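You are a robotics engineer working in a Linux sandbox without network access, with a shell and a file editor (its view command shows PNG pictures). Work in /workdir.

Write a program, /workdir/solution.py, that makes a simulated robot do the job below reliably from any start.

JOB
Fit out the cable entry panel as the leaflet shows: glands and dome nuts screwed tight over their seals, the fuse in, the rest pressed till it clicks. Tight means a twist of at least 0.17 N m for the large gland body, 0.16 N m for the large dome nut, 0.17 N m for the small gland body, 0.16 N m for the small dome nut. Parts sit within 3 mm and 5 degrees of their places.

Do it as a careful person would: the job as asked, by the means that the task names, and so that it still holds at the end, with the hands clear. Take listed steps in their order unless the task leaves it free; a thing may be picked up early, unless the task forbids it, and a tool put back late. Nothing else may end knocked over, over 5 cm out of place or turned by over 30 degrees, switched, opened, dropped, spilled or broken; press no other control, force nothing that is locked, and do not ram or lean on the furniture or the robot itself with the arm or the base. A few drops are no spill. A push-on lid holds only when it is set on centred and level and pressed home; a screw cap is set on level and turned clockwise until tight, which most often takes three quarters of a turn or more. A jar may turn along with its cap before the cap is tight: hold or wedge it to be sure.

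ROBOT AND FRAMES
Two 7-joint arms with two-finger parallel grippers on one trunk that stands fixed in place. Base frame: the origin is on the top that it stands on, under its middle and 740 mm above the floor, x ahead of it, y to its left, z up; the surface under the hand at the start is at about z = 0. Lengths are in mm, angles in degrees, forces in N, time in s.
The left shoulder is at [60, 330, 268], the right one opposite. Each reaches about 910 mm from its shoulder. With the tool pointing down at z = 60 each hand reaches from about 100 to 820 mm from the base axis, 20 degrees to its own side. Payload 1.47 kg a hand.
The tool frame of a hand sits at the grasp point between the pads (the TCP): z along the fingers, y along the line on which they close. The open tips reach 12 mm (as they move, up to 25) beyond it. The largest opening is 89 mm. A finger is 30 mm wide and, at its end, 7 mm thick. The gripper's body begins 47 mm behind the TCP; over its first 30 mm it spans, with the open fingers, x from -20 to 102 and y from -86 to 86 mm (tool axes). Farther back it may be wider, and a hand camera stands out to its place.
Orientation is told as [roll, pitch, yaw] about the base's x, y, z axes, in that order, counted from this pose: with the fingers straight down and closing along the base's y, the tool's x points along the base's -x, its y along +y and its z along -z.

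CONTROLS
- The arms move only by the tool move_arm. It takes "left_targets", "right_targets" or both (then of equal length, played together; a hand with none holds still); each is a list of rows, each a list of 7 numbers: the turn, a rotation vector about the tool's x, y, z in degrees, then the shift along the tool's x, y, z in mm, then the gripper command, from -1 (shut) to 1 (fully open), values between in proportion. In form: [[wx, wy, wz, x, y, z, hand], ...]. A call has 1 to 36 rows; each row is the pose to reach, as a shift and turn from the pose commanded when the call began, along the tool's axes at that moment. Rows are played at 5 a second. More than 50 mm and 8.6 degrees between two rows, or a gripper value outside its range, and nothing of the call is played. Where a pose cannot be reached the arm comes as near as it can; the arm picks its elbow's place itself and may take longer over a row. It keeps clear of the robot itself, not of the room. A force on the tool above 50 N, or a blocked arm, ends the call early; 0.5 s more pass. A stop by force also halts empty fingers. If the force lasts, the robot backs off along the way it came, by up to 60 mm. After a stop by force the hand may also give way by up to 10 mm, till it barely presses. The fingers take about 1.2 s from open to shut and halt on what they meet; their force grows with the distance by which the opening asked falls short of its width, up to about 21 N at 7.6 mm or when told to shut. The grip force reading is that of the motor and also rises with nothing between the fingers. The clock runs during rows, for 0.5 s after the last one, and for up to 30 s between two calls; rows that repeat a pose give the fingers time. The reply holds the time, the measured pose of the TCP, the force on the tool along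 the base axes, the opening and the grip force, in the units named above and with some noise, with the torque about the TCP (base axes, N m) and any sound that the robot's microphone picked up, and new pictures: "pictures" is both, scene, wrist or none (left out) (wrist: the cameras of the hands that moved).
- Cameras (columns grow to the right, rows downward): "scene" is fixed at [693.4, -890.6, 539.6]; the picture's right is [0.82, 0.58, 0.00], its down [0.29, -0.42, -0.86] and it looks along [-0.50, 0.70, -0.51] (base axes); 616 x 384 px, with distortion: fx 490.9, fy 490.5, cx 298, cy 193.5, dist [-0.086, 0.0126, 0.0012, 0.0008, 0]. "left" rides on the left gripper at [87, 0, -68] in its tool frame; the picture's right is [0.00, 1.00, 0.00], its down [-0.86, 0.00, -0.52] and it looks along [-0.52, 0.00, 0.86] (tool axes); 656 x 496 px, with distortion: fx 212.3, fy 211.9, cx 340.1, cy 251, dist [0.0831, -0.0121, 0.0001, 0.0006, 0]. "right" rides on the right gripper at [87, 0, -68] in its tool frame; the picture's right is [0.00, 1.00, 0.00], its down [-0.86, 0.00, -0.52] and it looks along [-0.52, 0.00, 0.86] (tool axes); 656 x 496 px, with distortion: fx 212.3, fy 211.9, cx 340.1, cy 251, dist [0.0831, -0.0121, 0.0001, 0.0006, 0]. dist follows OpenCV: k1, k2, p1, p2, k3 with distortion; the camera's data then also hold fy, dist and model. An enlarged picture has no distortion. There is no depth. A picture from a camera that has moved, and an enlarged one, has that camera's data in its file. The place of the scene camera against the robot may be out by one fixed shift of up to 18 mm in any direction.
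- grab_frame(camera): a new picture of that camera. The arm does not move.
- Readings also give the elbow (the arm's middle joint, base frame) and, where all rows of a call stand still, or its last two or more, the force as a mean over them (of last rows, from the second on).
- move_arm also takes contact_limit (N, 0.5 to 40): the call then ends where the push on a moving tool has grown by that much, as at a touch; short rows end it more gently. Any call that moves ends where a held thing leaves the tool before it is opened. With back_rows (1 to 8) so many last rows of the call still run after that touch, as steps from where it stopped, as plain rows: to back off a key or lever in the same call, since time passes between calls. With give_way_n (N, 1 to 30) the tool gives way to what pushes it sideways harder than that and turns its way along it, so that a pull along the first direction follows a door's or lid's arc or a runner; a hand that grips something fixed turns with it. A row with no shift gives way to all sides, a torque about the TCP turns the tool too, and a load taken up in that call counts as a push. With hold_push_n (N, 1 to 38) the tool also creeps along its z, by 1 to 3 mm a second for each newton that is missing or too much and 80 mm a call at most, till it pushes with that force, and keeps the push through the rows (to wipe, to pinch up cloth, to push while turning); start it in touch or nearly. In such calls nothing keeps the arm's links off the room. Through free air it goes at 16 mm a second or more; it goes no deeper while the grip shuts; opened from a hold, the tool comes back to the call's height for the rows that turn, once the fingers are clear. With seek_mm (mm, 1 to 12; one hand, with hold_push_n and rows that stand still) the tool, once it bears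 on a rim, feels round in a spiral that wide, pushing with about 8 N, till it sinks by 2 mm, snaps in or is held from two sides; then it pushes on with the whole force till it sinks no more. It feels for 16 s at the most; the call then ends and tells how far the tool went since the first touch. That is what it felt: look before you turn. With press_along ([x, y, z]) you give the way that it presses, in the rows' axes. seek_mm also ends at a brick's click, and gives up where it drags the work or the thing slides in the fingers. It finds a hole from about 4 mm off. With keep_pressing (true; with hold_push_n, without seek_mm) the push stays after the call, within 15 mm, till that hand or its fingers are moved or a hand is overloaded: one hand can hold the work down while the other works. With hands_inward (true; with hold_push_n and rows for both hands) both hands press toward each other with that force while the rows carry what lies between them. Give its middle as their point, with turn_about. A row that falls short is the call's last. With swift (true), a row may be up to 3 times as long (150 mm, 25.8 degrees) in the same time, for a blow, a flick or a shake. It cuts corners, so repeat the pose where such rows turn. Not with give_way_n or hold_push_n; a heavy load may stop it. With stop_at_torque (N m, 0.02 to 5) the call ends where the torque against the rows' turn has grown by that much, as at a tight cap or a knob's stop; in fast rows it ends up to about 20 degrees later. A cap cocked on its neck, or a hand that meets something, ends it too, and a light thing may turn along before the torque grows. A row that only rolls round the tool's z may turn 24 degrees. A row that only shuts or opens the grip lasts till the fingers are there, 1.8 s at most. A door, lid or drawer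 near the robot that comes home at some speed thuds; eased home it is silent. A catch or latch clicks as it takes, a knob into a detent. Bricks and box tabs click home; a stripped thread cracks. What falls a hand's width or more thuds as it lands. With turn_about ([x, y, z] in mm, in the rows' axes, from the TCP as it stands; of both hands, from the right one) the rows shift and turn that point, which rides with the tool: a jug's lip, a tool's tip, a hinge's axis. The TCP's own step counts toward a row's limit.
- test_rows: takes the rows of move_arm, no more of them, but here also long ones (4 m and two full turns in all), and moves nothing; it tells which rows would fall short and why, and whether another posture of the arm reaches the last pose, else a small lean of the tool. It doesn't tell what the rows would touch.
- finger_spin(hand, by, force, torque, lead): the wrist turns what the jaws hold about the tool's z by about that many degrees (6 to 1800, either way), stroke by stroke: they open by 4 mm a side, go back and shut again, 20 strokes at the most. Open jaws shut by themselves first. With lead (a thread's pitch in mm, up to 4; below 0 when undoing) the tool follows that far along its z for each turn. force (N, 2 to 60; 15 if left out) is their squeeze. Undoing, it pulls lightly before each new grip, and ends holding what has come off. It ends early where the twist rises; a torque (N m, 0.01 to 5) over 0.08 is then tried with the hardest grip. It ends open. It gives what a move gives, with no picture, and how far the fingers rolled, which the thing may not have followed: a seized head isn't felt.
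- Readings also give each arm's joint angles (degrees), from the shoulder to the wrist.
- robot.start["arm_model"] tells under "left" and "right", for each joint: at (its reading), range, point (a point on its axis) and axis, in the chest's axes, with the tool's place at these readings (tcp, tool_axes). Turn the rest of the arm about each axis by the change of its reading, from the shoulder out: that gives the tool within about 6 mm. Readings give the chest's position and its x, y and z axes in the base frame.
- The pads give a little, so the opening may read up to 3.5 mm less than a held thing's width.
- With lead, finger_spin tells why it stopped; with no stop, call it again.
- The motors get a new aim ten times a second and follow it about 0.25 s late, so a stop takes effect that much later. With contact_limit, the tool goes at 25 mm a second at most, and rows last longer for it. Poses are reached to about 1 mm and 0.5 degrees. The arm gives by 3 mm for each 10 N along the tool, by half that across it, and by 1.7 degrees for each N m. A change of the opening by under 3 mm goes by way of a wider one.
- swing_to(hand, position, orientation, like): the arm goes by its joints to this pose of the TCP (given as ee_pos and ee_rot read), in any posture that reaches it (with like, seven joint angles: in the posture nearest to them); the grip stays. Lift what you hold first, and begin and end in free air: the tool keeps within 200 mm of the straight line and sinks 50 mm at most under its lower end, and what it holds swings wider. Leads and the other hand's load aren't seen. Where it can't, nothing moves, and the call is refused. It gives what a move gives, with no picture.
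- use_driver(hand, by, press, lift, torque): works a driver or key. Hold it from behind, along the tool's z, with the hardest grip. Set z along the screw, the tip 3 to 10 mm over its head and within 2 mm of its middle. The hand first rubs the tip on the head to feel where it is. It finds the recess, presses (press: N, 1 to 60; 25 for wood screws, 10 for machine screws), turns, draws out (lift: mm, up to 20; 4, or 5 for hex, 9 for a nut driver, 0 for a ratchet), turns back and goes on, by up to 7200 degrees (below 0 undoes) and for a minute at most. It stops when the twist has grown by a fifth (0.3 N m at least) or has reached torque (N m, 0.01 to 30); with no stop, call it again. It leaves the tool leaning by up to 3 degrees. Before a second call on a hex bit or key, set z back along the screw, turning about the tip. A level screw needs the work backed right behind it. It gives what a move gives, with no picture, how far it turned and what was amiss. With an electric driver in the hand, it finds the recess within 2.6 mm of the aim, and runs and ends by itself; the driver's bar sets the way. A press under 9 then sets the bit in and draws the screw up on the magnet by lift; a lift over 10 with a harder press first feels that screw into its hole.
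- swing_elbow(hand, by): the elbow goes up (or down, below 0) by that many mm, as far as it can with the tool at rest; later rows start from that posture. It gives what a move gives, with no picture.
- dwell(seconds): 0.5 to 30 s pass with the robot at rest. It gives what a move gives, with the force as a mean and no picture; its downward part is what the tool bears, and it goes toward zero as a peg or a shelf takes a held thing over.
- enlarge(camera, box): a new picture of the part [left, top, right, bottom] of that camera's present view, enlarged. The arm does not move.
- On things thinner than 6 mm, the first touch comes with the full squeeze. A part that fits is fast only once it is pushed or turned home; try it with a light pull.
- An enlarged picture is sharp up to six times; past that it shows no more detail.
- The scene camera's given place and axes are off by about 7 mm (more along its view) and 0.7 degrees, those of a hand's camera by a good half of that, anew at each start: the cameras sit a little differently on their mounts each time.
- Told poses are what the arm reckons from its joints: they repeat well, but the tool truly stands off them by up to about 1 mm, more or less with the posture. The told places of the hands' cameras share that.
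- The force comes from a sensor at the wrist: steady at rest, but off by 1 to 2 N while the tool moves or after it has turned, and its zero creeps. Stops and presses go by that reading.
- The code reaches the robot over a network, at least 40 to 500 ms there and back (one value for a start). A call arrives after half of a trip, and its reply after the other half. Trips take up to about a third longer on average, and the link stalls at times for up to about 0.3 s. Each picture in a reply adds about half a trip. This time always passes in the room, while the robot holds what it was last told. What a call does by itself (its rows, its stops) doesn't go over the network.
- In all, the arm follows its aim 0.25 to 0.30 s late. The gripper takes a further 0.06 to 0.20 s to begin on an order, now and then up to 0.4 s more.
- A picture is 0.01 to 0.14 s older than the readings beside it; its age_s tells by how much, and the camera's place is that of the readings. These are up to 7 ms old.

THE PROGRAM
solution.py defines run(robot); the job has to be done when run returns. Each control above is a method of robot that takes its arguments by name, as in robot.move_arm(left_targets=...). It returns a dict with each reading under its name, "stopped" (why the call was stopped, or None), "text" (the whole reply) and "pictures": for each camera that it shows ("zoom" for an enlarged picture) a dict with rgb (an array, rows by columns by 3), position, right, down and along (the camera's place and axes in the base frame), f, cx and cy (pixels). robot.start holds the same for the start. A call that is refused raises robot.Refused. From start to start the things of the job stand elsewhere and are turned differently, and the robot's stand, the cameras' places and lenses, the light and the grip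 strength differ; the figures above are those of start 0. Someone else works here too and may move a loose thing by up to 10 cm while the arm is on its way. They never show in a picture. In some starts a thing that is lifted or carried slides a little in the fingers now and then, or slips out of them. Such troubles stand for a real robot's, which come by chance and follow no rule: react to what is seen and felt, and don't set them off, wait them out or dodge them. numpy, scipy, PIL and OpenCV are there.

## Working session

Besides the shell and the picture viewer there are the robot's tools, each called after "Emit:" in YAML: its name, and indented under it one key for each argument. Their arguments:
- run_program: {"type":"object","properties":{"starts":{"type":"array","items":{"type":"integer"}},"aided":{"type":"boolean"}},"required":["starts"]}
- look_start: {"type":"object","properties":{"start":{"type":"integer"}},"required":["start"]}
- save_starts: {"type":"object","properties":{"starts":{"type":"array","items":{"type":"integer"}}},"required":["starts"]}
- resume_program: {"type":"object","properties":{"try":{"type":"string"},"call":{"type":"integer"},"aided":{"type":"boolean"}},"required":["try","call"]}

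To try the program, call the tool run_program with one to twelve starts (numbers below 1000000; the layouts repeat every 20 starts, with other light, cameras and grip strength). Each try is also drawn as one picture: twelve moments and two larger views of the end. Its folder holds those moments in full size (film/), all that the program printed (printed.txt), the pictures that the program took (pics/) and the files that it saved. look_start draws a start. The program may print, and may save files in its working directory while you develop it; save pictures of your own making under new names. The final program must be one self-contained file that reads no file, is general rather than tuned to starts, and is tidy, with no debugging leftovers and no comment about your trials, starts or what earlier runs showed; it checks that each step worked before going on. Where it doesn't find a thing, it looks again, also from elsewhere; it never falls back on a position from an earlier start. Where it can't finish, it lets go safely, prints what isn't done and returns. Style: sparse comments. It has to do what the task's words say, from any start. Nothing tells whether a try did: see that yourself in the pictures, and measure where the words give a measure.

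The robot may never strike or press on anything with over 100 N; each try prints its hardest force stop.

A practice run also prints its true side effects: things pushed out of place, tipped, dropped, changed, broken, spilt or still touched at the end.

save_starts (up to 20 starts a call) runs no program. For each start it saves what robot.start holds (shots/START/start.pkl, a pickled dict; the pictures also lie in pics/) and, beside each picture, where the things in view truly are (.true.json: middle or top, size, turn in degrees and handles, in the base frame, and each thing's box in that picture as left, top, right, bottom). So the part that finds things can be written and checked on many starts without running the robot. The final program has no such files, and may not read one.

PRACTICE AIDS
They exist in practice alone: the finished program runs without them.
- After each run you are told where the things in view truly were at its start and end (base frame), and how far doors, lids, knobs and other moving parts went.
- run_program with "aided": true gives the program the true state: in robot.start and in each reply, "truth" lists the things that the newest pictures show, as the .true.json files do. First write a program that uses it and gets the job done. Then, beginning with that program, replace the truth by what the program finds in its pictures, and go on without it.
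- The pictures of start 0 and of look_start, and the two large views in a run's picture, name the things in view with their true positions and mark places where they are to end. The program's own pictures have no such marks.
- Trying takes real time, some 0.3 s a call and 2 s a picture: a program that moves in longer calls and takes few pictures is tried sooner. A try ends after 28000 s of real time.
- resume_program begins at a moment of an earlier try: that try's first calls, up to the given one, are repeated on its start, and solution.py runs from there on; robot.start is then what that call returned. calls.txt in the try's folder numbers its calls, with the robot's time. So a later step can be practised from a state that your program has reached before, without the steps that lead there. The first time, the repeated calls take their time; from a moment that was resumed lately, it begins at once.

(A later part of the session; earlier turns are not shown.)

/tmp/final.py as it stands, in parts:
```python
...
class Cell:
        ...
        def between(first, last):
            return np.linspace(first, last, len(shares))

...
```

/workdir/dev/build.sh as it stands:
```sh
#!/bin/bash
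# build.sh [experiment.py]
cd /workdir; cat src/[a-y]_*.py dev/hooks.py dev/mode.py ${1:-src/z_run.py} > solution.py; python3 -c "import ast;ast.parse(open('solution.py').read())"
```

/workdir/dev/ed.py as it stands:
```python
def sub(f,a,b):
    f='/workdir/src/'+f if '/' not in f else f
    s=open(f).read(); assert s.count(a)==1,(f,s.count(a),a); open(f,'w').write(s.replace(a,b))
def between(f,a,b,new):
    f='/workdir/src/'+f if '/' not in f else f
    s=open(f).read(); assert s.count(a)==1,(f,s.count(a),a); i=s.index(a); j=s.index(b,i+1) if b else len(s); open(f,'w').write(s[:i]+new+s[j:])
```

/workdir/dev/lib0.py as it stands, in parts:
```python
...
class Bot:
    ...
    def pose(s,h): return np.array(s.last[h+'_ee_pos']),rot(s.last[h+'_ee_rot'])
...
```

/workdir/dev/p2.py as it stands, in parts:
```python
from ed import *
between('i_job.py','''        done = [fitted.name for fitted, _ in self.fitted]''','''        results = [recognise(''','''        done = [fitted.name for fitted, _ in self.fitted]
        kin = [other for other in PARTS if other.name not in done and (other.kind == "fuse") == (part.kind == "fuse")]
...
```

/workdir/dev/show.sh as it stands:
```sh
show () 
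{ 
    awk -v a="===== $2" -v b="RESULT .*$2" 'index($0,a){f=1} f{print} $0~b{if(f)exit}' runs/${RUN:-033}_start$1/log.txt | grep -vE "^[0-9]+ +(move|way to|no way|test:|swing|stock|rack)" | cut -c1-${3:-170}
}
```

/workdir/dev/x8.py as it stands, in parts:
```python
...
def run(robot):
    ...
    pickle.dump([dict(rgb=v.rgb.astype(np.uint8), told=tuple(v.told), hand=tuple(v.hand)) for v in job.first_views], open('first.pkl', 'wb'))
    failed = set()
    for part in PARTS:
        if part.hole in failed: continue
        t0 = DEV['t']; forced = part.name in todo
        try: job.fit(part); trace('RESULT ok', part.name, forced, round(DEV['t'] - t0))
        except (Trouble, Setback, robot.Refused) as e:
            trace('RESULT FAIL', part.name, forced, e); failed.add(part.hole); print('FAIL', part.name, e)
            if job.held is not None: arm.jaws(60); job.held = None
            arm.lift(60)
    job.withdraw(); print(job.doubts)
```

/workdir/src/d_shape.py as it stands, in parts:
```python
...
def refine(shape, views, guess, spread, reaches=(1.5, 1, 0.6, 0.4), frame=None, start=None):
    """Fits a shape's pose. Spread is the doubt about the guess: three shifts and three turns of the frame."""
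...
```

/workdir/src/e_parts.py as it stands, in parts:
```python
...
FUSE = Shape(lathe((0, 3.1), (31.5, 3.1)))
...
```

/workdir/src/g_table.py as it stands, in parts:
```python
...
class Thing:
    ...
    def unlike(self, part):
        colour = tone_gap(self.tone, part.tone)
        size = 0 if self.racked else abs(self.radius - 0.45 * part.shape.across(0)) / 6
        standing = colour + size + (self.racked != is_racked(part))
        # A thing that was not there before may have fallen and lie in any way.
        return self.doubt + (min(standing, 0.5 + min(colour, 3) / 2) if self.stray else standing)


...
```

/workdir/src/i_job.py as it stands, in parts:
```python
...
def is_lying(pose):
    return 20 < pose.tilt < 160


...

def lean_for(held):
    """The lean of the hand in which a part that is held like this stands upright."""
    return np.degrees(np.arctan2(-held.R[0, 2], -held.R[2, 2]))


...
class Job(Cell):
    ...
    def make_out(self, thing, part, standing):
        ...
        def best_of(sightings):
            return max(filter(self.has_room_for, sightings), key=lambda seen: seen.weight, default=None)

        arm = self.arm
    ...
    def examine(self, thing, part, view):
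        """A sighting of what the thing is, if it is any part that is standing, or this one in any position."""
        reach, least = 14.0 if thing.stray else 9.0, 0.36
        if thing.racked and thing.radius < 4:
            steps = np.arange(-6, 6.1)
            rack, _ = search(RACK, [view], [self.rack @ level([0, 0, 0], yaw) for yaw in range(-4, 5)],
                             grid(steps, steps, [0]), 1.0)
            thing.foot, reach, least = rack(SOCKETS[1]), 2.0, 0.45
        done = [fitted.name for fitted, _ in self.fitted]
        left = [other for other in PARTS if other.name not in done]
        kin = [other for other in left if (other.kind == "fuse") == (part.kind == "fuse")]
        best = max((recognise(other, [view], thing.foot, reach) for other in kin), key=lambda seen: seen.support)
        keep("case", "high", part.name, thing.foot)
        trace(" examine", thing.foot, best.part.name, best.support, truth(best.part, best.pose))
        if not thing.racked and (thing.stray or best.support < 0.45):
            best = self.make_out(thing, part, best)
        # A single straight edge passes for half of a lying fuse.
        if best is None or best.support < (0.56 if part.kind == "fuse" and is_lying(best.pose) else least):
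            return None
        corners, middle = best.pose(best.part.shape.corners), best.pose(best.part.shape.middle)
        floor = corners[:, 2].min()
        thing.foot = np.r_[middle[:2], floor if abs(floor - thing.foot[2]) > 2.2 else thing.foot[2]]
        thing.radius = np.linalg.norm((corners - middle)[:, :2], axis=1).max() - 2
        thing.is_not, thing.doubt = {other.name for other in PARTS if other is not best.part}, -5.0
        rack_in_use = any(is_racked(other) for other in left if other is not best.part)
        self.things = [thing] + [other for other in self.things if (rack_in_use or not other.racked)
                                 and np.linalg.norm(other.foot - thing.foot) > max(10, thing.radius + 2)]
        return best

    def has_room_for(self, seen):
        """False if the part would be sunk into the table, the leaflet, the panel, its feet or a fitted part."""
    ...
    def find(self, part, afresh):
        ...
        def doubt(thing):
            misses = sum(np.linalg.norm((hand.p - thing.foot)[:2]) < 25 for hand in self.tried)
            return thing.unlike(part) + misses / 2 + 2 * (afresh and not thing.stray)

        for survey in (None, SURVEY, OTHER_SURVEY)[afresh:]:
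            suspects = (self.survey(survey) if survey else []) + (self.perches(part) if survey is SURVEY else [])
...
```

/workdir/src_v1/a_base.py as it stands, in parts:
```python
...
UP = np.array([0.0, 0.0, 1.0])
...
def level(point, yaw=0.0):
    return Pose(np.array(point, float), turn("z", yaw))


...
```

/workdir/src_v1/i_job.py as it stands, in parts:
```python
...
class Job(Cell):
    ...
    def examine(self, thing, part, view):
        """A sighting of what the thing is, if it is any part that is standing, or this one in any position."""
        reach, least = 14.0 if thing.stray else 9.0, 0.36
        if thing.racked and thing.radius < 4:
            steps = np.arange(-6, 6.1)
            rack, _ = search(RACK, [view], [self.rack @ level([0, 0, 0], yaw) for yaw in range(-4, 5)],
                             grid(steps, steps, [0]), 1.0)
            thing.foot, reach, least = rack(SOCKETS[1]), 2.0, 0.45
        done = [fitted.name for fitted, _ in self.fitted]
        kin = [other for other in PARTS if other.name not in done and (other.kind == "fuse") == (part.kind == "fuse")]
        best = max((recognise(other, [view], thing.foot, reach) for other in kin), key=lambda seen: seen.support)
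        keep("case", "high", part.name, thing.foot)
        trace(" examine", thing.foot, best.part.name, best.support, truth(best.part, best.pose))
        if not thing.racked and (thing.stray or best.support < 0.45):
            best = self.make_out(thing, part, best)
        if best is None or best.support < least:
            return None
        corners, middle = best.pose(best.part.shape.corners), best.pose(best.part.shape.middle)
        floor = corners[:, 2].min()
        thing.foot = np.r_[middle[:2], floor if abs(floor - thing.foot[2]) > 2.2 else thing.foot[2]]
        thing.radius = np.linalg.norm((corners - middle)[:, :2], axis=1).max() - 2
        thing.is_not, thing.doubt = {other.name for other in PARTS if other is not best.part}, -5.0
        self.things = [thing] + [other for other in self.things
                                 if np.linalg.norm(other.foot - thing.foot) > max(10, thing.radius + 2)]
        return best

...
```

View /workdir/v/a.png

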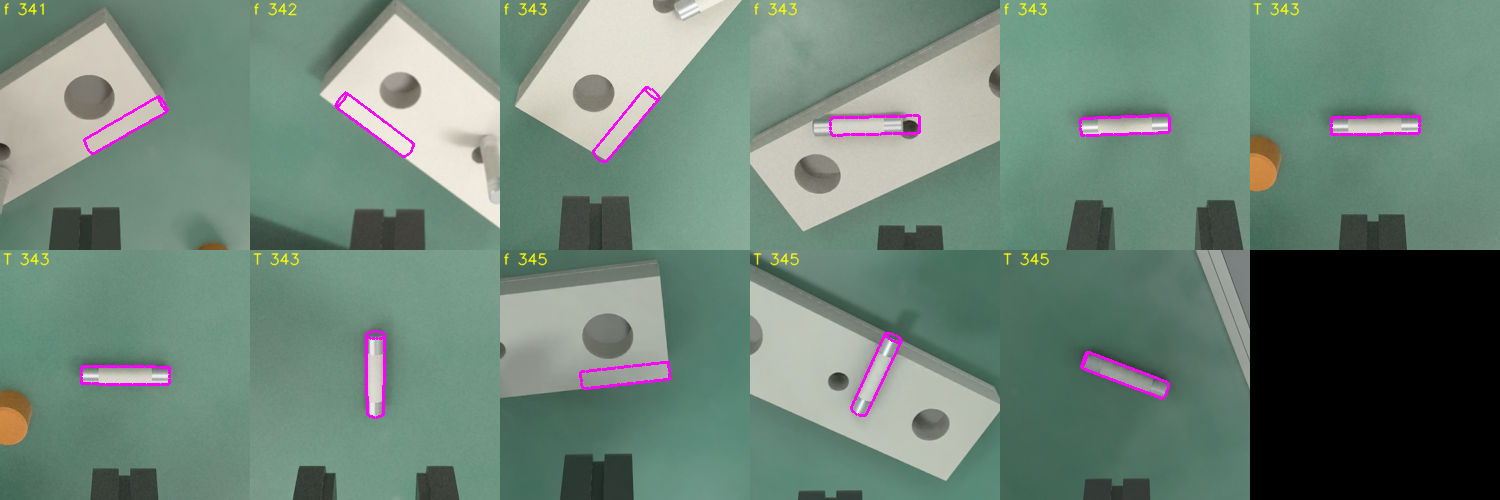

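```bash
cd /workdir/dev; python3 - <<'E'
from ed import *
sub('i_job.py','''        # A single straight edge passes for half of a lying fuse.
        if best is None or best.support < (0.56 if part.kind == "fuse" and is_lying(best.pose) else least):
''','''        if best is None or best.support < least:
''')
sub('i_job.py','''def lean_for(held):''','''def is_distinct(seen):
    """False for a sighting of a lying fuse that may as well be some longer straight edge."""
    if seen.part.shape is not FUSE or not is_lying(seen.pose):
        return True
    slid = (refine(FUSE, seen.views, seen.pose @ level(side * FUSE.height * UP), [1, 1, 0, 0, 0, 0]) for side in (-1, 1))
    return seen.support > 0.56 and all(support < 0.7 * seen.support for _, support in slid)


def lean_for(held):''')
sub('i_job.py','''            return max(filter(self.has_room_for, sightings), key=lambda seen: seen.weight, default=None)
''','''            ranked = sorted(sightings, key=lambda seen: -seen.weight)
            return next((seen for seen in ranked if self.has_room_for(seen) and is_distinct(seen)), None)
''')
sub('i_job.py','''            return thing.unlike(part) + misses / 2 + 2 * (afresh and not thing.stray)

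''','''            unlikely = 2 * (not thing.stray) + np.linalg.norm((thing.foot - lost_at)[:2]) / 1000
            return thing.unlike(part) + misses / 2 + afresh * unlikely

        lost_at = self.arm.pose.p
''')
E
cd ..; awk '$1>=1660 && $1<=1852' runs/034_start345/log.txt | grep -vE "way to|test:|stock|rack \[" | cut -c1-175 | awk '$1<1680 || $1>1755' | head -60
```

```text
1664    move 23  p[194.8,-88.2,82.7] e[-0.08,-0.07,-0.18] yaw114.8 F[-0.1,0.5,0.1] M0.00 o16.1 q7 4.9  
1664  grip [<[194.88,-88.13,44.18] y114.6 t10.0>,-245.36,6.19,16.19,-74.45] 6.76 [74.9,13.6,-3.3,124.2,2.2,52.2,4.9]
1664  low 0.92 [0.04,-0.34,-0.23] TRUTH e[-0.18,-0.9,0.52] foot15.0 yaw25.0 eyaw0.0 tilt90
1665    move 2  p[195.3,-88.4,75.4] e[0.39,0.07,0.52] yaw114.8 F[-0.1,0.0,-0.2] M-0.02 o16.1 q7 4.8  
1669    move 12 {contact_limit:6} p[194.8,-88.7,44.2] e[-0.18,-0.24,-0.07] yaw114.8 F[-0.1,0.2,0.4] M0.00 o16.1 q7 4.6  
1670    move 1  p[194.8,-88.5,44.1] e[-0.18,-0.04,-0.17] yaw114.8 F[-0.2,0.1,0.3] M0.00 o5.9 q7 4.6  
1671    move 1  p[194.8,-88.6,44.1] e[-0.18,-0.14,-0.17] yaw114.8 F[-0.1,0.1,0.4] M-0.01 o5.9 q7 4.6  
1671 ===== fuse
1675    move 21  p[366.7,241.7,149.8] e[92.66,-339.01,-0.2] yaw124.6 F[-0.2,0.9,1.2] M-0.01 o0.0 q7 -24.6 stopped in row 14 ): the held thing left the tool; the commanded pose
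1675 SETBACK fuse it slipped out of the fingers
1675 ===== fuse
1677    move 6  p[367.0,238.2,340.0] e[0.44,-1.89,0.0] yaw124.3 F[0.3,0.4,0.1] M0.01 o0.0 q7 -25.2  
1678    move 1  p[367.0,238.1,339.8] e[0.22,-1.04,-0.2] yaw124.4 F[0.3,0.2,0.1] M0.00 o0.0 q7 -25.2  
1757    move 4  p[352.8,34.4,124.7] e[0.15,0.27,-0.17] yaw193.0 F[0.3,0.5,0.0] M-0.01 o0.0 q7 58.9  
1757  level [fuse,90,0.88,9.7,TRUTH e[0.07,0.61,0.12] foot-1.0 yaw-10.0 eyaw-0.0 tilt90]
1760    move 1  p[352.7,34.4,124.6] e[0.02,0.23,-0.24] yaw192.9 F[-0.1,0.7,0.4] M0.00 o16.1 q7 59.0  
1764    move 12  p[339.3,37.0,66.6] e[0.32,0.44,-0.28] yaw259.5 F[0.4,0.3,0.6] M-0.01 o16.1 q7 107.0  
1764  grip [<[338.98,36.56,28.18] y-100.4 t10.0>,-100.42,6.2,16.2,-74.99] 126.03 [55.0,2.4,-10.5,146.4,19.4,27.0,107.0]
1764  low 0.91 [-0.2,-0.55,0.01] TRUTH e[-0.11,0.06,0.14] foot-1.0 yaw-10.0 eyaw0.0 tilt90
1765    move 2  p[338.7,36.0,58.7] e[-0.09,-0.0,-0.18] yaw259.5 F[0.1,0.1,0.6] M-0.01 o16.1 q7 105.9  
1769    move 12 {contact_limit:6} p[338.6,36.3,28.3] e[-0.18,0.3,0.15] yaw259.4 F[0.0,-0.1,-0.1] M0.00 o16.1 q7 100.5  
1770    move 1  p[338.6,36.3,28.4] e[-0.18,0.3,0.25] yaw259.4 F[0.0,-0.2,-0.1] M0.00 o5.9 q7 100.5  
1771    move 1  p[338.6,36.3,28.4] e[-0.18,0.3,0.25] yaw259.5 F[0.0,-0.1,-0.1] M0.00 o5.9 q7 100.5  
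1771 ===== fuse
1776    move 20  p[293.9,582.1,148.8] e[-0.37,0.18,-1.2] yaw133.2 F[0.0,0.4,-0.2] M0.01 o5.9 q7 -50.6  
1780    move 11  p[294.2,582.1,148.8] e[-0.07,0.18,-1.2] yaw133.0 F[-0.1,-0.6,0.1] M0.09 o5.9 q7 -85.3  
1782    move 5  p[294.3,581.6,35.5] e[0.03,-0.32,-0.23] yaw133.0 F[0.0,-0.6,0.0] M0.07 o5.9 q7 -97.6  
1784    move 17 {contact_limit:4.5} p[294.5,581.6,31.4] e[0.23,-0.27,11.71] yaw133.0 F[0.0,-0.3,0.9] M0.02 o5.9 q7 -97.8 stopped in row 7 (: the force on the tool changed by a
1784  set down <[294.27,581.92,23.73] y133.0 t75.0> -74.99 [0.23,-0.32,7.67] [23.7,-98.5,-111.8,126.0,-32.5,71.1,-97.8]
1786    move 1  p[294.4,581.7,31.8] e[0.13,-0.17,0.38] yaw133.1 F[0.3,-0.7,2.1] M0.04 o16.1 q7 -98.0  
1787    move 3  p[294.3,581.8,87.8] e[0.03,-0.07,-0.12] yaw133.1 F[0.2,-0.3,-0.2] M0.01 o16.1 q7 -93.7  
1790    move 7  p[294.6,581.6,340.6] e[0.31,-0.23,0.6] yaw133.1 F[0.0,0.5,0.2] M-0.05 o16.1 q7 -72.9  
1792    swing [-46.1,-9.2,-0.9,105.2,0.0,83.9,0.3] p[353.1,644.6,360.0] e[58.71,62.84,19.8] yaw227.3 F[0.3,0.8,-0.4] M-0.03 o16.1 q7 0.3  
1796    move 11  p[246.6,505.0,124.8] e[-0.82,0.43,-0.2] yaw222.7 F[0.0,0.6,-0.2] M-0.02 o16.1 q7 -1.3  
1796  examine [311.08,563.87,0.0] fuse 0.48 TRUTH e[6.71,-10.81,12.98] foot-1.0 yaw-147.0 eyaw-0.0 tilt90
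1798    move 4  p[321.8,575.0,125.1] e[-0.28,0.93,0.2] yaw222.7 F[-0.2,0.8,0.0] M-0.02 o16.1 q7 -0.7  
1798  level [fuse,90,0.38,2.61,TRUTH e[0.12,0.52,-1.15] foot-1.0 yaw-147.0 eyaw-0.0 tilt90]
1802    move 7  p[260.1,352.6,124.3] e[-0.4,0.65,-0.7] yaw186.1 F[0.0,0.9,-0.6] M-0.02 o16.1 q7 -9.1  
1802  examine [346.98,361.42,0.0] fuse -0.57 TRUTH e[48.26,-214.58,13.0] foot-1.0 yaw-147.0 eyaw-0.0 tilt90
1805    move 4  p[361.8,363.3,124.6] e[-0.1,0.26,-0.23] yaw186.1 F[0.3,1.0,-0.3] M-0.02 o16.1 q7 -6.9  
1805  level [fuse,90,-0.25,-5.37,TRUTH e[36.1,-227.79,-0.03] foot-1.0 yaw-147.0 eyaw-0.0 tilt90]
1810    move 13  p[348.3,346.3,124.4] e[-0.3,-0.21,-0.38] yaw96.1 F[0.0,0.9,0.0] M-0.01 o16.1 q7 -86.9  
1816    move 24  p[344.9,376.7,124.6] e[-0.47,0.37,-0.12] yaw276.3 F[0.0,0.8,-0.4] M0.00 o16.1 q7 70.8  
1825    move 32  p[334.5,352.9,124.5] e[-0.38,0.33,-0.2] yaw36.2 F[0.0,0.3,0.1] M0.00 o16.1 q7 -140.4  
1825  level4 -0.18 -4.33
1825  propped [fuse,30,0.46,0.86,TRUTH e[49.05,-234.72,0.69] foot-1.0 yaw-147.0 eyaw0.0 tilt90]
1832    move 6  p[334.5,352.1,339.7] e[-0.31,-0.52,-0.3] yaw36.2 F[-0.5,0.2,0.0] M0.00 o16.1 q7 -140.6  
1833    move 1  p[334.6,352.1,339.7] e[-0.16,-0.43,-0.25] yaw36.2 F[-0.3,0.0,0.2] M-0.01 o0.0 q7 -140.6  
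1838    move 18  p[483.6,255.3,339.8] e[0.13,-0.03,-0.2] yaw170.0 F[0.2,0.7,-0.3] M-0.02 o0.0 q7 -2.8  
1841    move 9  p[306.1,-22.7,339.5] e[-0.54,-0.46,-0.5] yaw124.9 F[0.1,0.8,-0.1] M-0.01 o0.0 q7 -7.1  
1844    move 7  p[59.1,-100.2,339.6] e[-0.9,-0.2,-0.4] yaw90.0 F[0.1,0.2,-0.3] M-0.01 o0.0 q7 -13.2  
1850    move 22  p[412.1,576.7,339.0] e[-0.14,0.06,-1.0] yaw215.3 F[0.5,0.8,-0.2] M-0.02 o0.0 q7 1.0  
1850 rack <[187.08,-96.13,0.0] y18.0 t0.0> 0.9
```

```bash
cd /workdir/dev; python3 - <<'E'
from ed import *
between('i_job.py','def is_distinct(seen):','def lean_for(held):','''def is_distinct(seen):
    """False for a sighting of a lying fuse that may as well be a straight edge of something else."""
    if seen.part.shape is not FUSE or not is_lying(seen.pose):
        return True
    if seen.support < (0.3 if seen.pose(FUSE.middle)[2] < 6 else 0.56):
        return False
    slid = [seen.pose @ level(side * FUSE.height * UP) for side in (-1, 1)]
    return all(refine(FUSE, seen.views, pose, [1, 1, 0, 0, 0, 0])[1] < 0.7 * seen.support for pose in slid)


''')
E
cd ..; python3 dev/final.py /tmp/f.py; sed -i 's/            if job.held is not None: arm.jaws(60); job.held = None/            if job.held is not None: arm.lift(60); arm.jaws(job.width + 10); job.held = None/' dev/x8.py; dev/build.sh dev/x8.py
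```

```text
unused local search row
unused local hunt row
undefined set()
1910 lines; 0 over 120; longest 120
```

Emit:
run_program:
  starts: [332,333,335,347,348,349,350,351]
  aided: true

```text
start 332: the program ran to its end; ended at 1223 s after 828 calls; force stops 0; side effects: none; picture: runs/035_start332/film.png
truly, at the start (base frame, mm): red gland seal middle [166.0, 76.0, 11.0], turned -31.0 degrees; blue gland seal middle [112.0, 88.0, 11.0], turned -70.0 degrees; fuse middle [534.0, -232.0, 20.0], turned -44.0 degrees; large gland body middle [113.0, -120.0, 16.0], turned -50.0 degrees; large dome nut middle [300.0, 26.0, 11.0], turned -52.0 degrees; small gland body middle [129.0, 17.0, 16.0], turned -7.0 degrees; small dome nut middle [202.0, 165.0, 11.0], turned -40.0 degrees; mains inlet middle [457.0, -330.0, 14.0], turned -24.0 degrees; green indicator middle [563.0, -260.0, 22.0], turned -44.0 degrees; white grommet middle [389.0, -303.0, 9.0], turned -23.0 degrees; fuse holder middle [506.0, -204.0, 20.0], turned -44.0 degrees; fuse cap middle [521.0, -291.0, 7.0], turned -58.0 degrees; leaflet middle [525.0, 57.0, 133.0], turned -56.0 degrees; parts block middle [534.0, -232.0, 8.0], turned -44.0 degrees
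truly, at the end (base frame, mm): red gland seal middle [234.0, -70.0, 66.0], turned -50.0 degrees; blue gland seal middle [281.0, -117.0, 66.0], turned -159.0 degrees; fuse middle [303.0, -175.0, 50.0], turned -27.0 degrees; large gland body middle [234.0, -70.0, 53.0], turned 116.0 degrees; large dome nut middle [234.0, -70.0, 72.0], turned -59.0 degrees; small gland body middle [281.0, -117.0, 53.0], turned 14.0 degrees; small dome nut middle [281.0, -117.0, 72.0], turned 80.0 degrees; mains inlet middle [376.0, -178.0, 43.0], turned -45.0 degrees; green indicator middle [426.0, -452.0, 18.0], turned -120.0 degrees; white grommet middle [339.0, -215.0, 47.0], turned 74.0 degrees; fuse holder middle [303.0, -175.0, 41.0], turned -30.0 degrees; fuse cap middle [303.0, -175.0, 63.0], turned -43.0 degrees; parts block middle [533.0, -232.0, 8.0], turned -44.0 degrees; leaflet middle [525.0, 57.0, 133.0], turned -56.0 degrees
FAIL green indicator the green indicator was not found within reach
[]

start 333: the program ran to its end; ended at 1089 s after 720 calls; force stops 0; side effects: none; picture: runs/035_start333/film.png
truly, at the start (base frame, mm): red gland seal middle [269.0, -71.0, 11.0], turned -24.0 degrees; blue gland seal middle [181.0, 100.0, 11.0], turned -77.0 degrees; fuse middle [580.0, -258.0, 20.0], turned -20.0 degrees; large gland body middle [95.0, -197.0, 16.0], turned -9.0 degrees; large dome nut middle [312.0, -32.0, 11.0], turned -31.0 degrees; small gland body middle [58.0, -61.0, 16.0], turned -60.0 degrees; small dome nut middle [208.0, 154.0, 11.0], turned -47.0 degrees; mains inlet middle [293.0, -385.0, 14.0], turned -29.0 degrees; green indicator middle [618.0, -271.0, 22.0], turned -20.0 degrees; white grommet middle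 [570.0, -401.0, 9.0], turned -66.0 degrees; fuse holder middle [542.0, -244.0, 20.0], turned -20.0 degrees; fuse cap middle [472.0, -182.0, 7.0], turned -81.0 degrees; leaflet middle [464.0, 46.0, 133.0], turned -46.0 degrees; parts block middle [580.0, -258.0, 8.0], turned -20.0 degrees
truly, at the end (base frame, mm): red gland seal middle [233.0, -141.0, 66.0], turned -10.0 degrees; blue gland seal middle [281.0, -188.0, 66.0], turned 46.0 degrees; fuse middle [303.0, -246.0, 50.0], turned -18.0 degrees; large gland body middle [234.0, -141.0, 53.0], turned -132.0 degrees; large dome nut middle [234.0, -141.0, 72.0], turned -129.0 degrees; small gland body middle [281.0, -188.0, 53.0], turned 3.0 degrees; small dome nut middle [281.0, -188.0, 72.0], turned 88.0 degrees; mains inlet middle [376.0, -249.0, 43.0], turned -45.0 degrees; green indicator middle [338.0, -211.0, 43.0], turned 4.0 degrees; white grommet middle [339.0, -286.0, 47.0], turned -117.0 degrees; fuse holder middle [303.0, -246.0, 41.0], turned -16.0 degrees; fuse cap middle [303.0, -246.0, 63.0], turned 10.0 degrees; parts block middle [578.0, -258.0, 8.0], turned -20.0 degrees; leaflet middle [464.0, 47.0, 133.0], turned -46.0 degrees
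[]

start 335: the program ran to its end; ended at 1017 s after 692 calls; force stops 0; side effects: none; picture: runs/035_start335/film.png
truly, at the start (base frame, mm): red gland seal middle [479.0, 306.0, 11.0], turned -164.0 degrees; blue gland seal middle [604.0, 311.0, 11.0], turned -106.0 degrees; fuse middle [244.0, -81.0, 20.0], turned -163.0 degrees; large gland body middle [405.0, 458.0, 16.0], turned -152.0 degrees; large dome nut middle [542.0, 270.0, 11.0], turned -138.0 degrees; small gland body middle [475.0, 406.0, 16.0], turned -129.0 degrees; small dome nut middle [566.0, 447.0, 11.0], turned -93.0 degrees; mains inlet middle [309.0, 46.0, 14.0], turned -69.0 degrees; green indicator middle [206.0, -93.0, 22.0], turned -163.0 degrees; white grommet middle [103.0, 83.0, 9.0], turned -165.0 degrees; fuse holder middle [283.0, -70.0, 20.0], turned -163.0 degrees; fuse cap middle [137.0, -23.0, 7.0], turned -147.0 degrees; leaflet middle [580.0, 55.0, 133.0], turned -139.0 degrees; parts block middle [244.0, -81.0, 8.0], turned -163.0 degrees
truly, at the end (base frame, mm): red gland seal middle [354.0, 261.0, 66.0], turned -178.0 degrees; fuse middle [249.0, 192.0, 50.0], turned -142.0 degrees; large gland body middle [354.0, 261.0, 53.0], turned 137.0 degrees; large dome nut middle [354.0, 261.0, 72.0], turned 172.0 degrees; small gland body middle [307.0, 214.0, 53.0], turned -115.0 degrees; small dome nut middle [307.0, 214.0, 72.0], turned 24.0 degrees; mains inlet middle [246.0, 119.0, 43.0], turned -135.0 degrees; green indicator middle [284.0, 157.0, 43.0], turned -142.0 degrees; white grommet middle [209.0, 156.0, 47.0], turned 115.0 degrees; fuse holder middle [249.0, 192.0, 41.0], turned -133.0 degrees; fuse cap middle [249.0,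 192.0, 63.0], turned -108.0 degrees; parts block middle [243.0, -80.0, 8.0], turned -162.0 degrees; leaflet middle [580.0, 55.0, 133.0], turned -139.0 degrees
[]

start 347: the program ran to its end; ended at 1710 s after 883 calls; force stops 0; side effects: none; picture: runs/035_start347/film.png
truly, at the start (base frame, mm): red gland seal middle [459.0, 310.0, 11.0], turned -99.0 degrees; blue gland seal middle [506.0, 261.0, 11.0], turned -170.0 degrees; fuse middle [231.0, -56.0, 20.0], turned -115.0 degrees; large gland body middle [319.0, 388.0, 16.0], turned -100.0 degrees; large dome nut middle [484.0, 165.0, 11.0], turned -133.0 degrees; small gland body middle [475.0, 506.0, 16.0], turned -93.0 degrees; small dome nut middle [547.0, 201.0, 11.0], turned -74.0 degrees; mains inlet middle [144.0, 47.0, 14.0], turned -99.0 degrees; green indicator middle [214.0, -92.0, 22.0], turned -115.0 degrees; white grommet middle [138.0, -37.0, 9.0], turned -143.0 degrees; fuse holder middle [249.0, -20.0, 20.0], turned -115.0 degrees; fuse cap middle [209.0, 14.0, 7.0], turned -133.0 degrees; leaflet middle [562.0, 5.0, 133.0], turned -136.0 degrees; parts block middle [231.0, -56.0, 8.0], turned -115.0 degrees
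truly, at the end (base frame, mm): red gland seal middle [354.0, 261.0, 66.0], turned 60.0 degrees; fuse middle [249.0, 193.0, 50.0], turned -87.0 degrees; large gland body middle [354.0, 261.0, 53.0], turned 77.0 degrees; large dome nut middle [354.0, 261.0, 72.0], turned 114.0 degrees; small gland body middle [307.0, 214.0, 53.0], turned 65.0 degrees; small dome nut middle [307.0, 214.0, 72.0], turned 85.0 degrees; mains inlet middle [246.0, 119.0, 43.0], turned -135.0 degrees; green indicator middle [284.0, 157.0, 43.0], turned 83.0 degrees; white grommet middle [209.0, 156.0, 47.0], turned -171.0 degrees; fuse holder middle [249.0, 192.0, 41.0], turned 44.0 degrees; fuse cap middle [249.0, 192.0, 64.0], turned -109.0 degrees; parts block middle [231.0, -54.0, 8.0], turned -115.0 degrees; leaflet middle [562.0, 5.0, 133.0], turned -136.0 degrees
[]

start 348: the program ran to its end; ended at 1681 s after 1155 calls; force stops 0; side effects: none; picture: runs/035_start348/film.png
truly, at the start (base frame, mm): red gland seal middle [94.0, -12.0, 11.0], turned -25.0 degrees; blue gland seal middle [190.0, 127.0, 11.0], turned -23.0 degrees; fuse middle [465.0, -203.0, 20.0], turned -61.0 degrees; large gland body middle [301.0, -59.0, 16.0], turned -12.0 degrees; large dome nut middle [336.0, 14.0, 11.0], turned 0.0 degrees; small gland body middle [66.0, -186.0, 16.0], turned -38.0 degrees; small dome nut middle [275.0, 48.0, 11.0], turned -29.0 degrees; mains inlet middle [347.0, -415.0, 14.0], turned -31.0 degrees; green indicator middle [485.0, -238.0, 22.0], turned -61.0 degrees; white grommet middle [527.0, -279.0, 9.0], turned -65.0 degrees; fuse holder middle [446.0, -168.0, 20.0], turned -61.0 degrees; fuse cap middle [444.0, -331.0, 7.0], turned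 -40.0 degrees; leaflet middle [537.0, 31.0, 133.0], turned -49.0 degrees; parts block middle [465.0, -203.0, 8.0], turned -61.0 degrees
truly, at the end (base frame, mm): red gland seal middle [-139.0, -213.0, 12.0], turned -161.0 degrees; blue gland seal middle [281.0, -188.0, 66.0], turned -66.0 degrees; fuse middle [364.0, -203.0, 3.0], turned 73.0 degrees; large gland body middle [234.0, -141.0, 53.0], turned 175.0 degrees; large dome nut middle [336.0, 14.0, 11.0], turned 0.0 degrees; small gland body middle [281.0, -188.0, 53.0], turned -117.0 degrees; small dome nut middle [281.0, -188.0, 72.0], turned -96.0 degrees; mains inlet middle [376.0, -249.0, 43.0], turned -45.0 degrees; green indicator middle [338.0, -211.0, 43.0], turned -53.0 degrees; white grommet middle [339.0, -286.0, 47.0], turned -100.0 degrees; fuse holder middle [303.0, -246.0, 41.0], turned -72.0 degrees; fuse cap middle [444.0, -331.0, 7.0], turned -40.0 degrees; parts block middle [464.0, -204.0, 8.0], turned -61.0 degrees; leaflet middle [537.0, 31.0, 133.0], turned -49.0 degrees
FAIL red gland seal the red gland seal was not found within reach
FAIL fuse the fuse was not found within reach
[]

start 349: the program ran to its end; ended at 836 s after 599 calls; force stops 0; side effects: none; picture: runs/035_start349/film.png
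truly, at the start (base frame, mm): red gland seal middle [213.0, 16.0, 11.0], turned -67.0 degrees; blue gland seal middle [291.0, 57.0, 11.0], turned -41.0 degrees; fuse middle [508.0, -186.0, 20.0], turned -39.0 degrees; large gland body middle [130.0, -87.0, 16.0], turned -20.0 degrees; large dome nut middle [125.0, 22.0, 11.0], turned -28.0 degrees; small gland body middle [28.0, -87.0, 16.0], turned -61.0 degrees; small dome nut middle [209.0, 108.0, 11.0], turned 6.0 degrees; mains inlet middle [474.0, -370.0, 14.0], turned -9.0 degrees; green indicator middle [539.0, -211.0, 22.0], turned -39.0 degrees; white grommet middle [559.0, -352.0, 9.0], turned -35.0 degrees; fuse holder middle [477.0, -161.0, 20.0], turned -39.0 degrees; fuse cap middle [520.0, -113.0, 7.0], turned -22.0 degrees; leaflet middle [560.0, 77.0, 133.0], turned -36.0 degrees; parts block middle [508.0, -186.0, 8.0], turned -39.0 degrees
truly, at the end (base frame, mm): red gland seal middle [269.0, -106.0, 66.0], turned -82.0 degrees; blue gland seal middle [317.0, -153.0, 66.0], turned 76.0 degrees; fuse middle [338.0, -211.0, 50.0], turned -31.0 degrees; large gland body middle [269.0, -105.0, 53.0], turned -13.0 degrees; large dome nut middle [269.0, -105.0, 72.0], turned -68.0 degrees; small gland body middle [317.0, -153.0, 53.0], turned 5.0 degrees; small dome nut middle [317.0, -153.0, 72.0], turned 145.0 degrees; mains inlet middle [411.0, -214.0, 43.0], turned -45.0 degrees; green indicator middle [373.0, -175.0, 43.0], turned -27.0 degrees; white grommet middle [375.0, -250.0, 47.0], turned -71.0 degrees; fuse holder middle [338.0, -211.0, 41.0], turned -32.0 degrees; fuse cap middle [338.0, -211.0, 63.0], turned -29.0 degrees; parts block middle [506.0, -187.0, 8.0], turned -40.0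 degrees; leaflet middle [560.0, 77.0, 133.0], turned -36.0 degrees
[]

start 350: the program ran to its end; ended at 946 s after 648 calls; force stops 0; side effects: none; picture: runs/035_start350/film.png
truly, at the start (base frame, mm): red gland seal middle [442.0, 122.0, 11.0], turned -152.0 degrees; blue gland seal middle [474.0, 359.0, 11.0], turned -150.0 degrees; fuse middle [268.0, -44.0, 20.0], turned -156.0 degrees; large gland body middle [293.0, 322.0, 16.0], turned -117.0 degrees; large dome nut middle [473.0, 199.0, 11.0], turned -79.0 degrees; small gland body middle [461.0, 302.0, 16.0], turned -128.0 degrees; small dome nut middle [575.0, 349.0, 11.0], turned -87.0 degrees; mains inlet middle [141.0, 28.0, 14.0], turned -74.0 degrees; green indicator middle [231.0, -60.0, 22.0], turned -156.0 degrees; white grommet middle [182.0, -159.0, 9.0], turned -104.0 degrees; fuse holder middle [304.0, -28.0, 20.0], turned -156.0 degrees; fuse cap middle [170.0, -80.0, 7.0], turned -158.0 degrees; leaflet middle [561.0, -20.0, 133.0], turned -126.0 degrees; parts block middle [268.0, -44.0, 8.0], turned -156.0 degrees
truly, at the end (base frame, mm): red gland seal middle [355.0, 190.0, 66.0], turned -46.0 degrees; fuse middle [249.0, 122.0, 50.0], turned -141.0 degrees; large gland body middle [354.0, 190.0, 53.0], turned 79.0 degrees; large dome nut middle [354.0, 190.0, 72.0], turned -141.0 degrees; small gland body middle [307.0, 143.0, 53.0], turned 173.0 degrees; small dome nut middle [307.0, 143.0, 72.0], turned 74.0 degrees; mains inlet middle [246.0, 48.0, 43.0], turned -135.0 degrees; green indicator middle [284.0, 86.0, 43.0], turned -143.0 degrees; white grommet middle [209.0, 85.0, 47.0], turned 138.0 degrees; fuse holder middle [249.0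, 122.0, 41.0], turned -144.0 degrees; fuse cap middle [249.0, 121.0, 64.0], turned -130.0 degrees; parts block middle [267.0, -43.0, 8.0], turned -156.0 degrees; leaflet middle [561.0, -20.0, 133.0], turned -126.0 degrees
[]

start 351: the program ran to its end; ended at 1101 s after 745 calls; force stops 0; side effects: none; picture: runs/035_start351/film.png
truly, at the start (base frame, mm): red gland seal middle [304.0, 6.0, 11.0], turned -25.0 degrees; blue gland seal middle [124.0, 3.0, 11.0], turned -14.0 degrees; fuse middle [596.0, -211.0, 20.0], turned -23.0 degrees; large gland body middle [120.0, -171.0, 16.0], turned -29.0 degrees; large dome nut middle [357.0, 118.0, 11.0], turned -58.0 degrees; small gland body middle [87.0, -71.0, 16.0], turned -24.0 degrees; small dome nut middle [174.0, 166.0, 11.0], turned -4.0 degrees; mains inlet middle [467.0, -172.0, 14.0], turned 19.0 degrees; green indicator middle [633.0, -226.0, 22.0], turned -23.0 degrees; white grommet middle [471.0, -397.0, 9.0], turned -15.0 degrees; fuse holder middle [559.0, -195.0, 20.0], turned -23.0 degrees; fuse cap middle [531.0, -247.0, 7.0], turned -40.0 degrees; leaflet middle [631.0, 10.0, 133.0], turned -51.0 degrees; parts block middle [596.0, -211.0, 8.0], turned -23.0 degrees
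truly, at the end (base frame, mm): red gland seal middle [269.0, -106.0, 66.0], turned -89.0 degrees; blue gland seal middle [289.0, -209.0, 9.0], turned 77.0 degrees; fuse middle [338.0, -211.0, 50.0], turned -38.0 degrees; large gland body middle [269.0, -105.0, 53.0], turned -133.0 degrees; large dome nut middle [269.0, -105.0, 72.0], turned -67.0 degrees; small gland body middle [317.0, -153.0, 53.0], turned 5.0 degrees; small dome nut middle [174.0, 166.0, 11.0], turned -4.0 degrees; mains inlet middle [411.0, -214.0, 43.0], turned -45.0 degrees; green indicator middle [373.0, -175.0, 43.0], turned -11.0 degrees; white grommet middle [375.0, -250.0, 47.0], turned 89.0 degrees; fuse holder middle [338.0, -211.0, 41.0], turned -14.0 degrees; fuse cap middle [338.0, -211.0, 63.0], turned -32.0 degrees; parts block middle [595.0, -211.0, 8.0], turned -22.0 degrees; leaflet middle [631.0, 10.0, 133.0], turned -51.0 degrees
FAIL blue gland seal the blue gland seal was not found within reach
[]
```

```bash
cd /workdir; . dev/show.sh; export RUN=035; echo "--- 332"; show 332 "green indicator" 150 | grep -E "NOW|SETBACK|FORCED|grip|set down|level \[|propped|low|examine" | awk 'NR<=32'; echo "--- 348"; show 348 "red gland seal" 150 | grep -E "NOW|SETBACK|FORCED|grip|set down" | head -12; awk 'index($0,"===== fuse")&&!index($0,"holder"){f=1} f{print}' runs/035_start348/log.txt | grep -E "NOW|SETBACK|FORCED|grip|set down|level \[|propped" | cut -c1-150 | head -24; echo "--- 351"; show 351 "blue gland seal" 150 | grep -E "NOW|SETBACK|FORCED|grip|set down|level \[|propped" | head -24
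```

```text
--- 332
488  examine [562.78,-257.38,4.0] green indicator 0.59 TRUTH e[-0.07,1.01,0.33] foot4.0 yaw-44.0 eyaw-0.0 tilt0
492  grip [<[562.93,-258.99,51.42] y-75.0 t0.0>,285.0,22.0,33.0,None] 96.96 [-23.7,22.8,33.2,118.7,-17.9,43.3,-84.4]
492  low 0.6 [0.04,-0.05,0.88] TRUTH e[-0.03,0.96,1.22] foot4.0 yaw-44.0 eyaw-0.0 tilt0
501 FORCED green indicator
501 SETBACK green indicator it slipped out of the fingers
519 NOW green indicator [382.0,-176.0,52.0] 99 [95.0,34.0,7.0] seen
524  examine [385.7,-175.38,45.0] fuse holder 0.11 TRUTH e[-132.14,29.15,40.52] foot4.0 yaw-44.0 eyaw-0.0 tilt0
527  level [green indicator,90,0.42,2.69,TRUTH e[-0.61,0.05,2.38] foot34.0 yaw-97.0 eyaw0.0 tilt99]
544  propped [green indicator,102,0.48,3.4,TRUTH e[-0.9,0.06,0.28] foot34.0 yaw-97.0 eyaw-0.0 tilt99]
562  grip [<[376.91,-176.02,76.84] y1.1 t18.0>,1.13,22.0,32.0,-73.86] 155.21 [0.2,-22.0,33.1,164.7,7.3,18.6,-154.8]
562  low 0.57 [0.6,-0.1,0.44] TRUTH e[-0.3,-0.11,0.73] foot34.0 yaw-97.0 eyaw0.0 tilt99
578  set down <[377.49,-436.42,22.83] y-74.9 t73.9> -73.86 [-0.49,0.02,7.77] [-43.1,46.0,1.2,105.6,31.0,97.8,-164.4]
589  examine [371.06,-412.61,0.0] green indicator 0.43 TRUTH e[-0.48,-0.05,0.1] foot0.0 yaw-111.0 eyaw-0.0 tilt0
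592  level [green indicator,0,0.5,3.35,TRUTH e[0.06,-0.02,0.25] foot0.0 yaw-111.0 eyaw-0.0 tilt0]
596  grip [<[371.06,-414.02,47.42] y165.0 t0.0>,165.0,22.0,33.0,None] 0.11 [-15.8,-11.1,0.7,158.5,0.1,32.3,-0.4]
596  low 0.0 [0.01,-0.0,0.06] TRUTH e[-54.93,37.98,0.31] foot0.0 yaw-120.0 eyaw-0.0 tilt0
596 SETBACK green indicator it is no longer where it was seen
613 NOW green indicator [426.0,-452.0,18.0] 0 [321.0,-130.0,-27.0] seen
618  examine [535.06,-230.61,16.0] white grommet 0.04 TRUTH e[144.2,72.35,15.5] foot0.0 yaw-23.0 eyaw-0.0 tilt0
621  level [green indicator,90,0.13,-0.82,TRUTH e[107.53,210.51,9.17] foot0.0 yaw-120.0 eyaw0.0 tilt0]
636  propped [green indicator,35,0.17,-0.35,TRUTH e[86.45,247.19,-0.81] foot0.0 yaw-120.0 eyaw0.0 tilt0]
644  examine [505.33,-203.85,16.0] fuse holder 0.47 TRUTH e[-0.47,1.58,11.49] foot4.0 yaw-44.0 eyaw-0.0 tilt0
646  level [fuse holder,0,0.31,1.21,TRUTH e[-1.01,0.94,11.81] foot4.0 yaw-44.0 eyaw-0.0 tilt0]
662  propped [green indicator,17,0.28,0.93,TRUTH e[82.93,247.4,3.07] foot0.0 yaw-120.0 eyaw0.0 tilt0]
671  examine [337.72,-139.72,45.0] white grommet 0.07 TRUTH e[-51.58,162.97,44.51] foot0.0 yaw-23.0 eyaw-0.0 tilt0
673  level [green indicator,81,0.17,-0.38,TRUTH e[-79.63,322.3,37.36] foot0.0 yaw-120.0 eyaw-0.0 tilt0]
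690  propped [green indicator,52,0.14,-0.67,TRUTH e[-79.53,317.94,33.64] foot0.0 yaw-120.0 eyaw0.0 tilt0]
698  examine [281.17,-117.05,60.7] fuse holder 0.2 TRUTH e[-224.32,86.9,56.25] foot4.0 yaw-44.0 eyaw-0.0 tilt0
717  propped None
726  examine [233.83,-69.64,60.7] mains inlet 0.18 TRUTH e[-222.3,260.43,60.18] foot0.0 yaw-24.0 eyaw-4.8 tilt0
745  propped None
754  examine [260.14,-100.49,45.0] fuse holder 0.26 TRUTH e[-230.88,90.83,40.5] foot4.0 yaw-44.0 eyaw-0.0 tilt0
--- 348
310  grip [<[93.95,-12.37,40.35] y-180.0 t0.0>,180.0,24.8,35.8,None] -83.9 [31.0,-16.7,57.2,158.0,25.2,34.0,65.7]
320 FORCED red gland seal
320 SETBACK red gland seal it slipped out of the fingers
335 NOW red gland seal [-139.0,-213.0,12.0] 90 [-297.0,-311.0,-33.0] seen
508 NOW red gland seal [-139.0,-213.0,12.0] 90 [-297.0,-311.0,-33.0] seen
770  grip [<[463.8,-204.83,52.65] y75.0 t0.0>,75.0,6.2,17.2,None] -122.22 [-25.9,9.2,42.7,137.7,-10.6,36.1,129.8]
779 FORCED fuse
779 SETBACK fuse it slipped out of the fingers
796 NOW fuse [364.0,-203.0,3.0] 90 [51.0,53.0,-42.0] seen
803  level [fuse,0,0.06,-1.61,TRUTH e[-33.63,6.57,58.04] foot-1.0 yaw73.0 eyaw-0.0 tilt90]
816  propped [fuse,1,0.16,-0.58,TRUTH e[-64.28,23.57,61.59] foot-1.0 yaw73.0 eyaw0.0 tilt90]
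825  level [fuse,0,-1.4,-15.34,TRUTH e[-60.08,-45.93,57.86] foot-1.0 yaw73.0 eyaw-0.0 tilt90]
841  propped [fuse,15,0.21,0.18,TRUTH e[-69.69,-82.1,81.54] foot-1.0 yaw73.0 eyaw-0.0 tilt90]
851  level [fuse,0,0.03,-1.99,TRUTH e[-79.27,78.34,57.99] foot-1.0 yaw73.0 eyaw-0.0 tilt90]
864  propped [fuse,2,0.18,-0.24,TRUTH e[-108.87,40.56,80.48] foot-1.0 yaw73.0 eyaw0.0 tilt90]
876  level [fuse,0,0.05,-1.83,TRUTH e[-42.5,44.05,57.99] foot-1.0 yaw73.0 eyaw-0.0 tilt90]
892  propped [fuse,18,0.1,-1.41,TRUTH e[-80.1,41.38,63.79] foot-1.0 yaw73.0 eyaw-0.0 tilt90]
908  level [fuse,0,-0.97,-13.81,TRUTH e[-196.59,-425.07,13.0] foot-1.0 yaw73.0 eyaw-0.0 tilt90]
914  level [fuse,0,-1.48,-16.2,TRUTH e[-61.7,-43.8,58.08] foot-1.0 yaw73.0 eyaw-0.0 tilt90]
930  propped [fuse,14,0.23,0.43,TRUTH e[-68.27,-61.88,57.78] foot-1.0 yaw73.0 eyaw-0.0 tilt90]
955  propped [fuse,15,0.17,-0.35,TRUTH e[-2.77,-20.72,67.01] foot-1.0 yaw73.0 eyaw-0.0 tilt90]
979  propped [fuse,19,0.17,-0.36,TRUTH e[-29.58,-103.7,67.19] foot-1.0 yaw73.0 eyaw0.0 tilt90]
1002  propped [fuse,15,0.05,-2.14,TRUTH e[-59.84,28.42,71.43] foot-1.0 yaw73.0 eyaw0.0 tilt90]
1027  propped [fuse,13,0.15,-0.58,TRUTH e[17.79,-64.0,69.04] foot-1.0 yaw73.0 eyaw-0.0 tilt90]
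1050  propped [fuse,6,0.23,0.4,TRUTH e[-115.87,75.76,75.06] foot-1.0 yaw73.0 eyaw0.0 tilt90]
1062  level [fuse,0,0.11,-0.95,TRUTH e[76.1,33.72,29.01] foot-1.0 yaw73.0 eyaw-0.0 tilt90]
1079  propped [fuse,16,0.19,-0.14,TRUTH e[82.04,56.43,38.23] foot-1.0 yaw73.0 eyaw-0.0 tilt90]
1090  level [fuse,0,0.12,-0.86,TRUTH e[118.16,-32.03,28.9] foot-1.0 yaw73.0 eyaw-0.0 tilt90]
1107  propped [fuse,9,0.15,-0.69,TRUTH e[140.86,-44.87,38.22] foot-1.0 yaw73.0 eyaw-0.0 tilt90]
--- 351
390  grip [<[122.85,2.28,40.46] y-180.0 t0.0>,180.0,17.8,28.8,None] -79.29 [35.5,-8.9,45.7,155.2,11.9,31.6,70.6]
401 FORCED blue gland seal
401 SETBACK blue gland seal it slipped out of the fingers
417 NOW blue gland seal [289.0,-209.0,9.0] 90 [3.0,-55.0,-36.0] seen
425  level [blue gland seal,90,0.16,-0.38,TRUTH e[13.4,42.45,44.66] foot-3.0 yaw77.0 eyaw0.0 tilt90]
439  propped [blue gland seal,12,0.42,1.17,TRUTH e[26.12,53.18,47.62] foot-3.0 yaw77.0 eyaw0.0 tilt90]
448  level [blue gland seal,90,0.13,-0.61,TRUTH e[-34.45,89.68,55.01] foot-3.0 yaw77.0 eyaw0.0 tilt90]
465  propped [blue gland seal,56,0.15,-0.62,TRUTH e[-29.33,85.54,85.68] foot-3.0 yaw77.0 eyaw0.0 tilt90]
476  level [fuse holder,0,0.29,0.94,TRUTH e[-0.8,0.5,11.48] foot4.0 yaw-23.0 eyaw-0.0 tilt0]
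491  propped [blue gland seal,4,0.28,1.01,TRUTH e[268.53,14.38,16.8] foot-3.0 yaw77.0 eyaw0.0 tilt90]
501  level [blue gland seal,90,0.12,-0.81,TRUTH e[297.62,-6.81,16.0] foot-3.0 yaw77.0 eyaw-0.0 tilt90]
518  propped [blue gland seal,62,0.18,-0.19,TRUTH e[301.83,7.43,10.17] foot-3.0 yaw77.0 eyaw-0.0 tilt90]
528  level [green indicator,0,0.39,2.07,TRUTH e[-0.76,1.83,11.87] foot4.0 yaw-23.0 eyaw-0.0 tilt0]
539  propped [blue gland seal,13,0.31,1.37,TRUTH e[341.56,-13.5,18.26] foot-3.0 yaw77.0 eyaw-0.0 tilt90]
566 NOW blue gland seal [289.0,-209.0,9.0] 90 [3.0,-55.0,-36.0] seen
```

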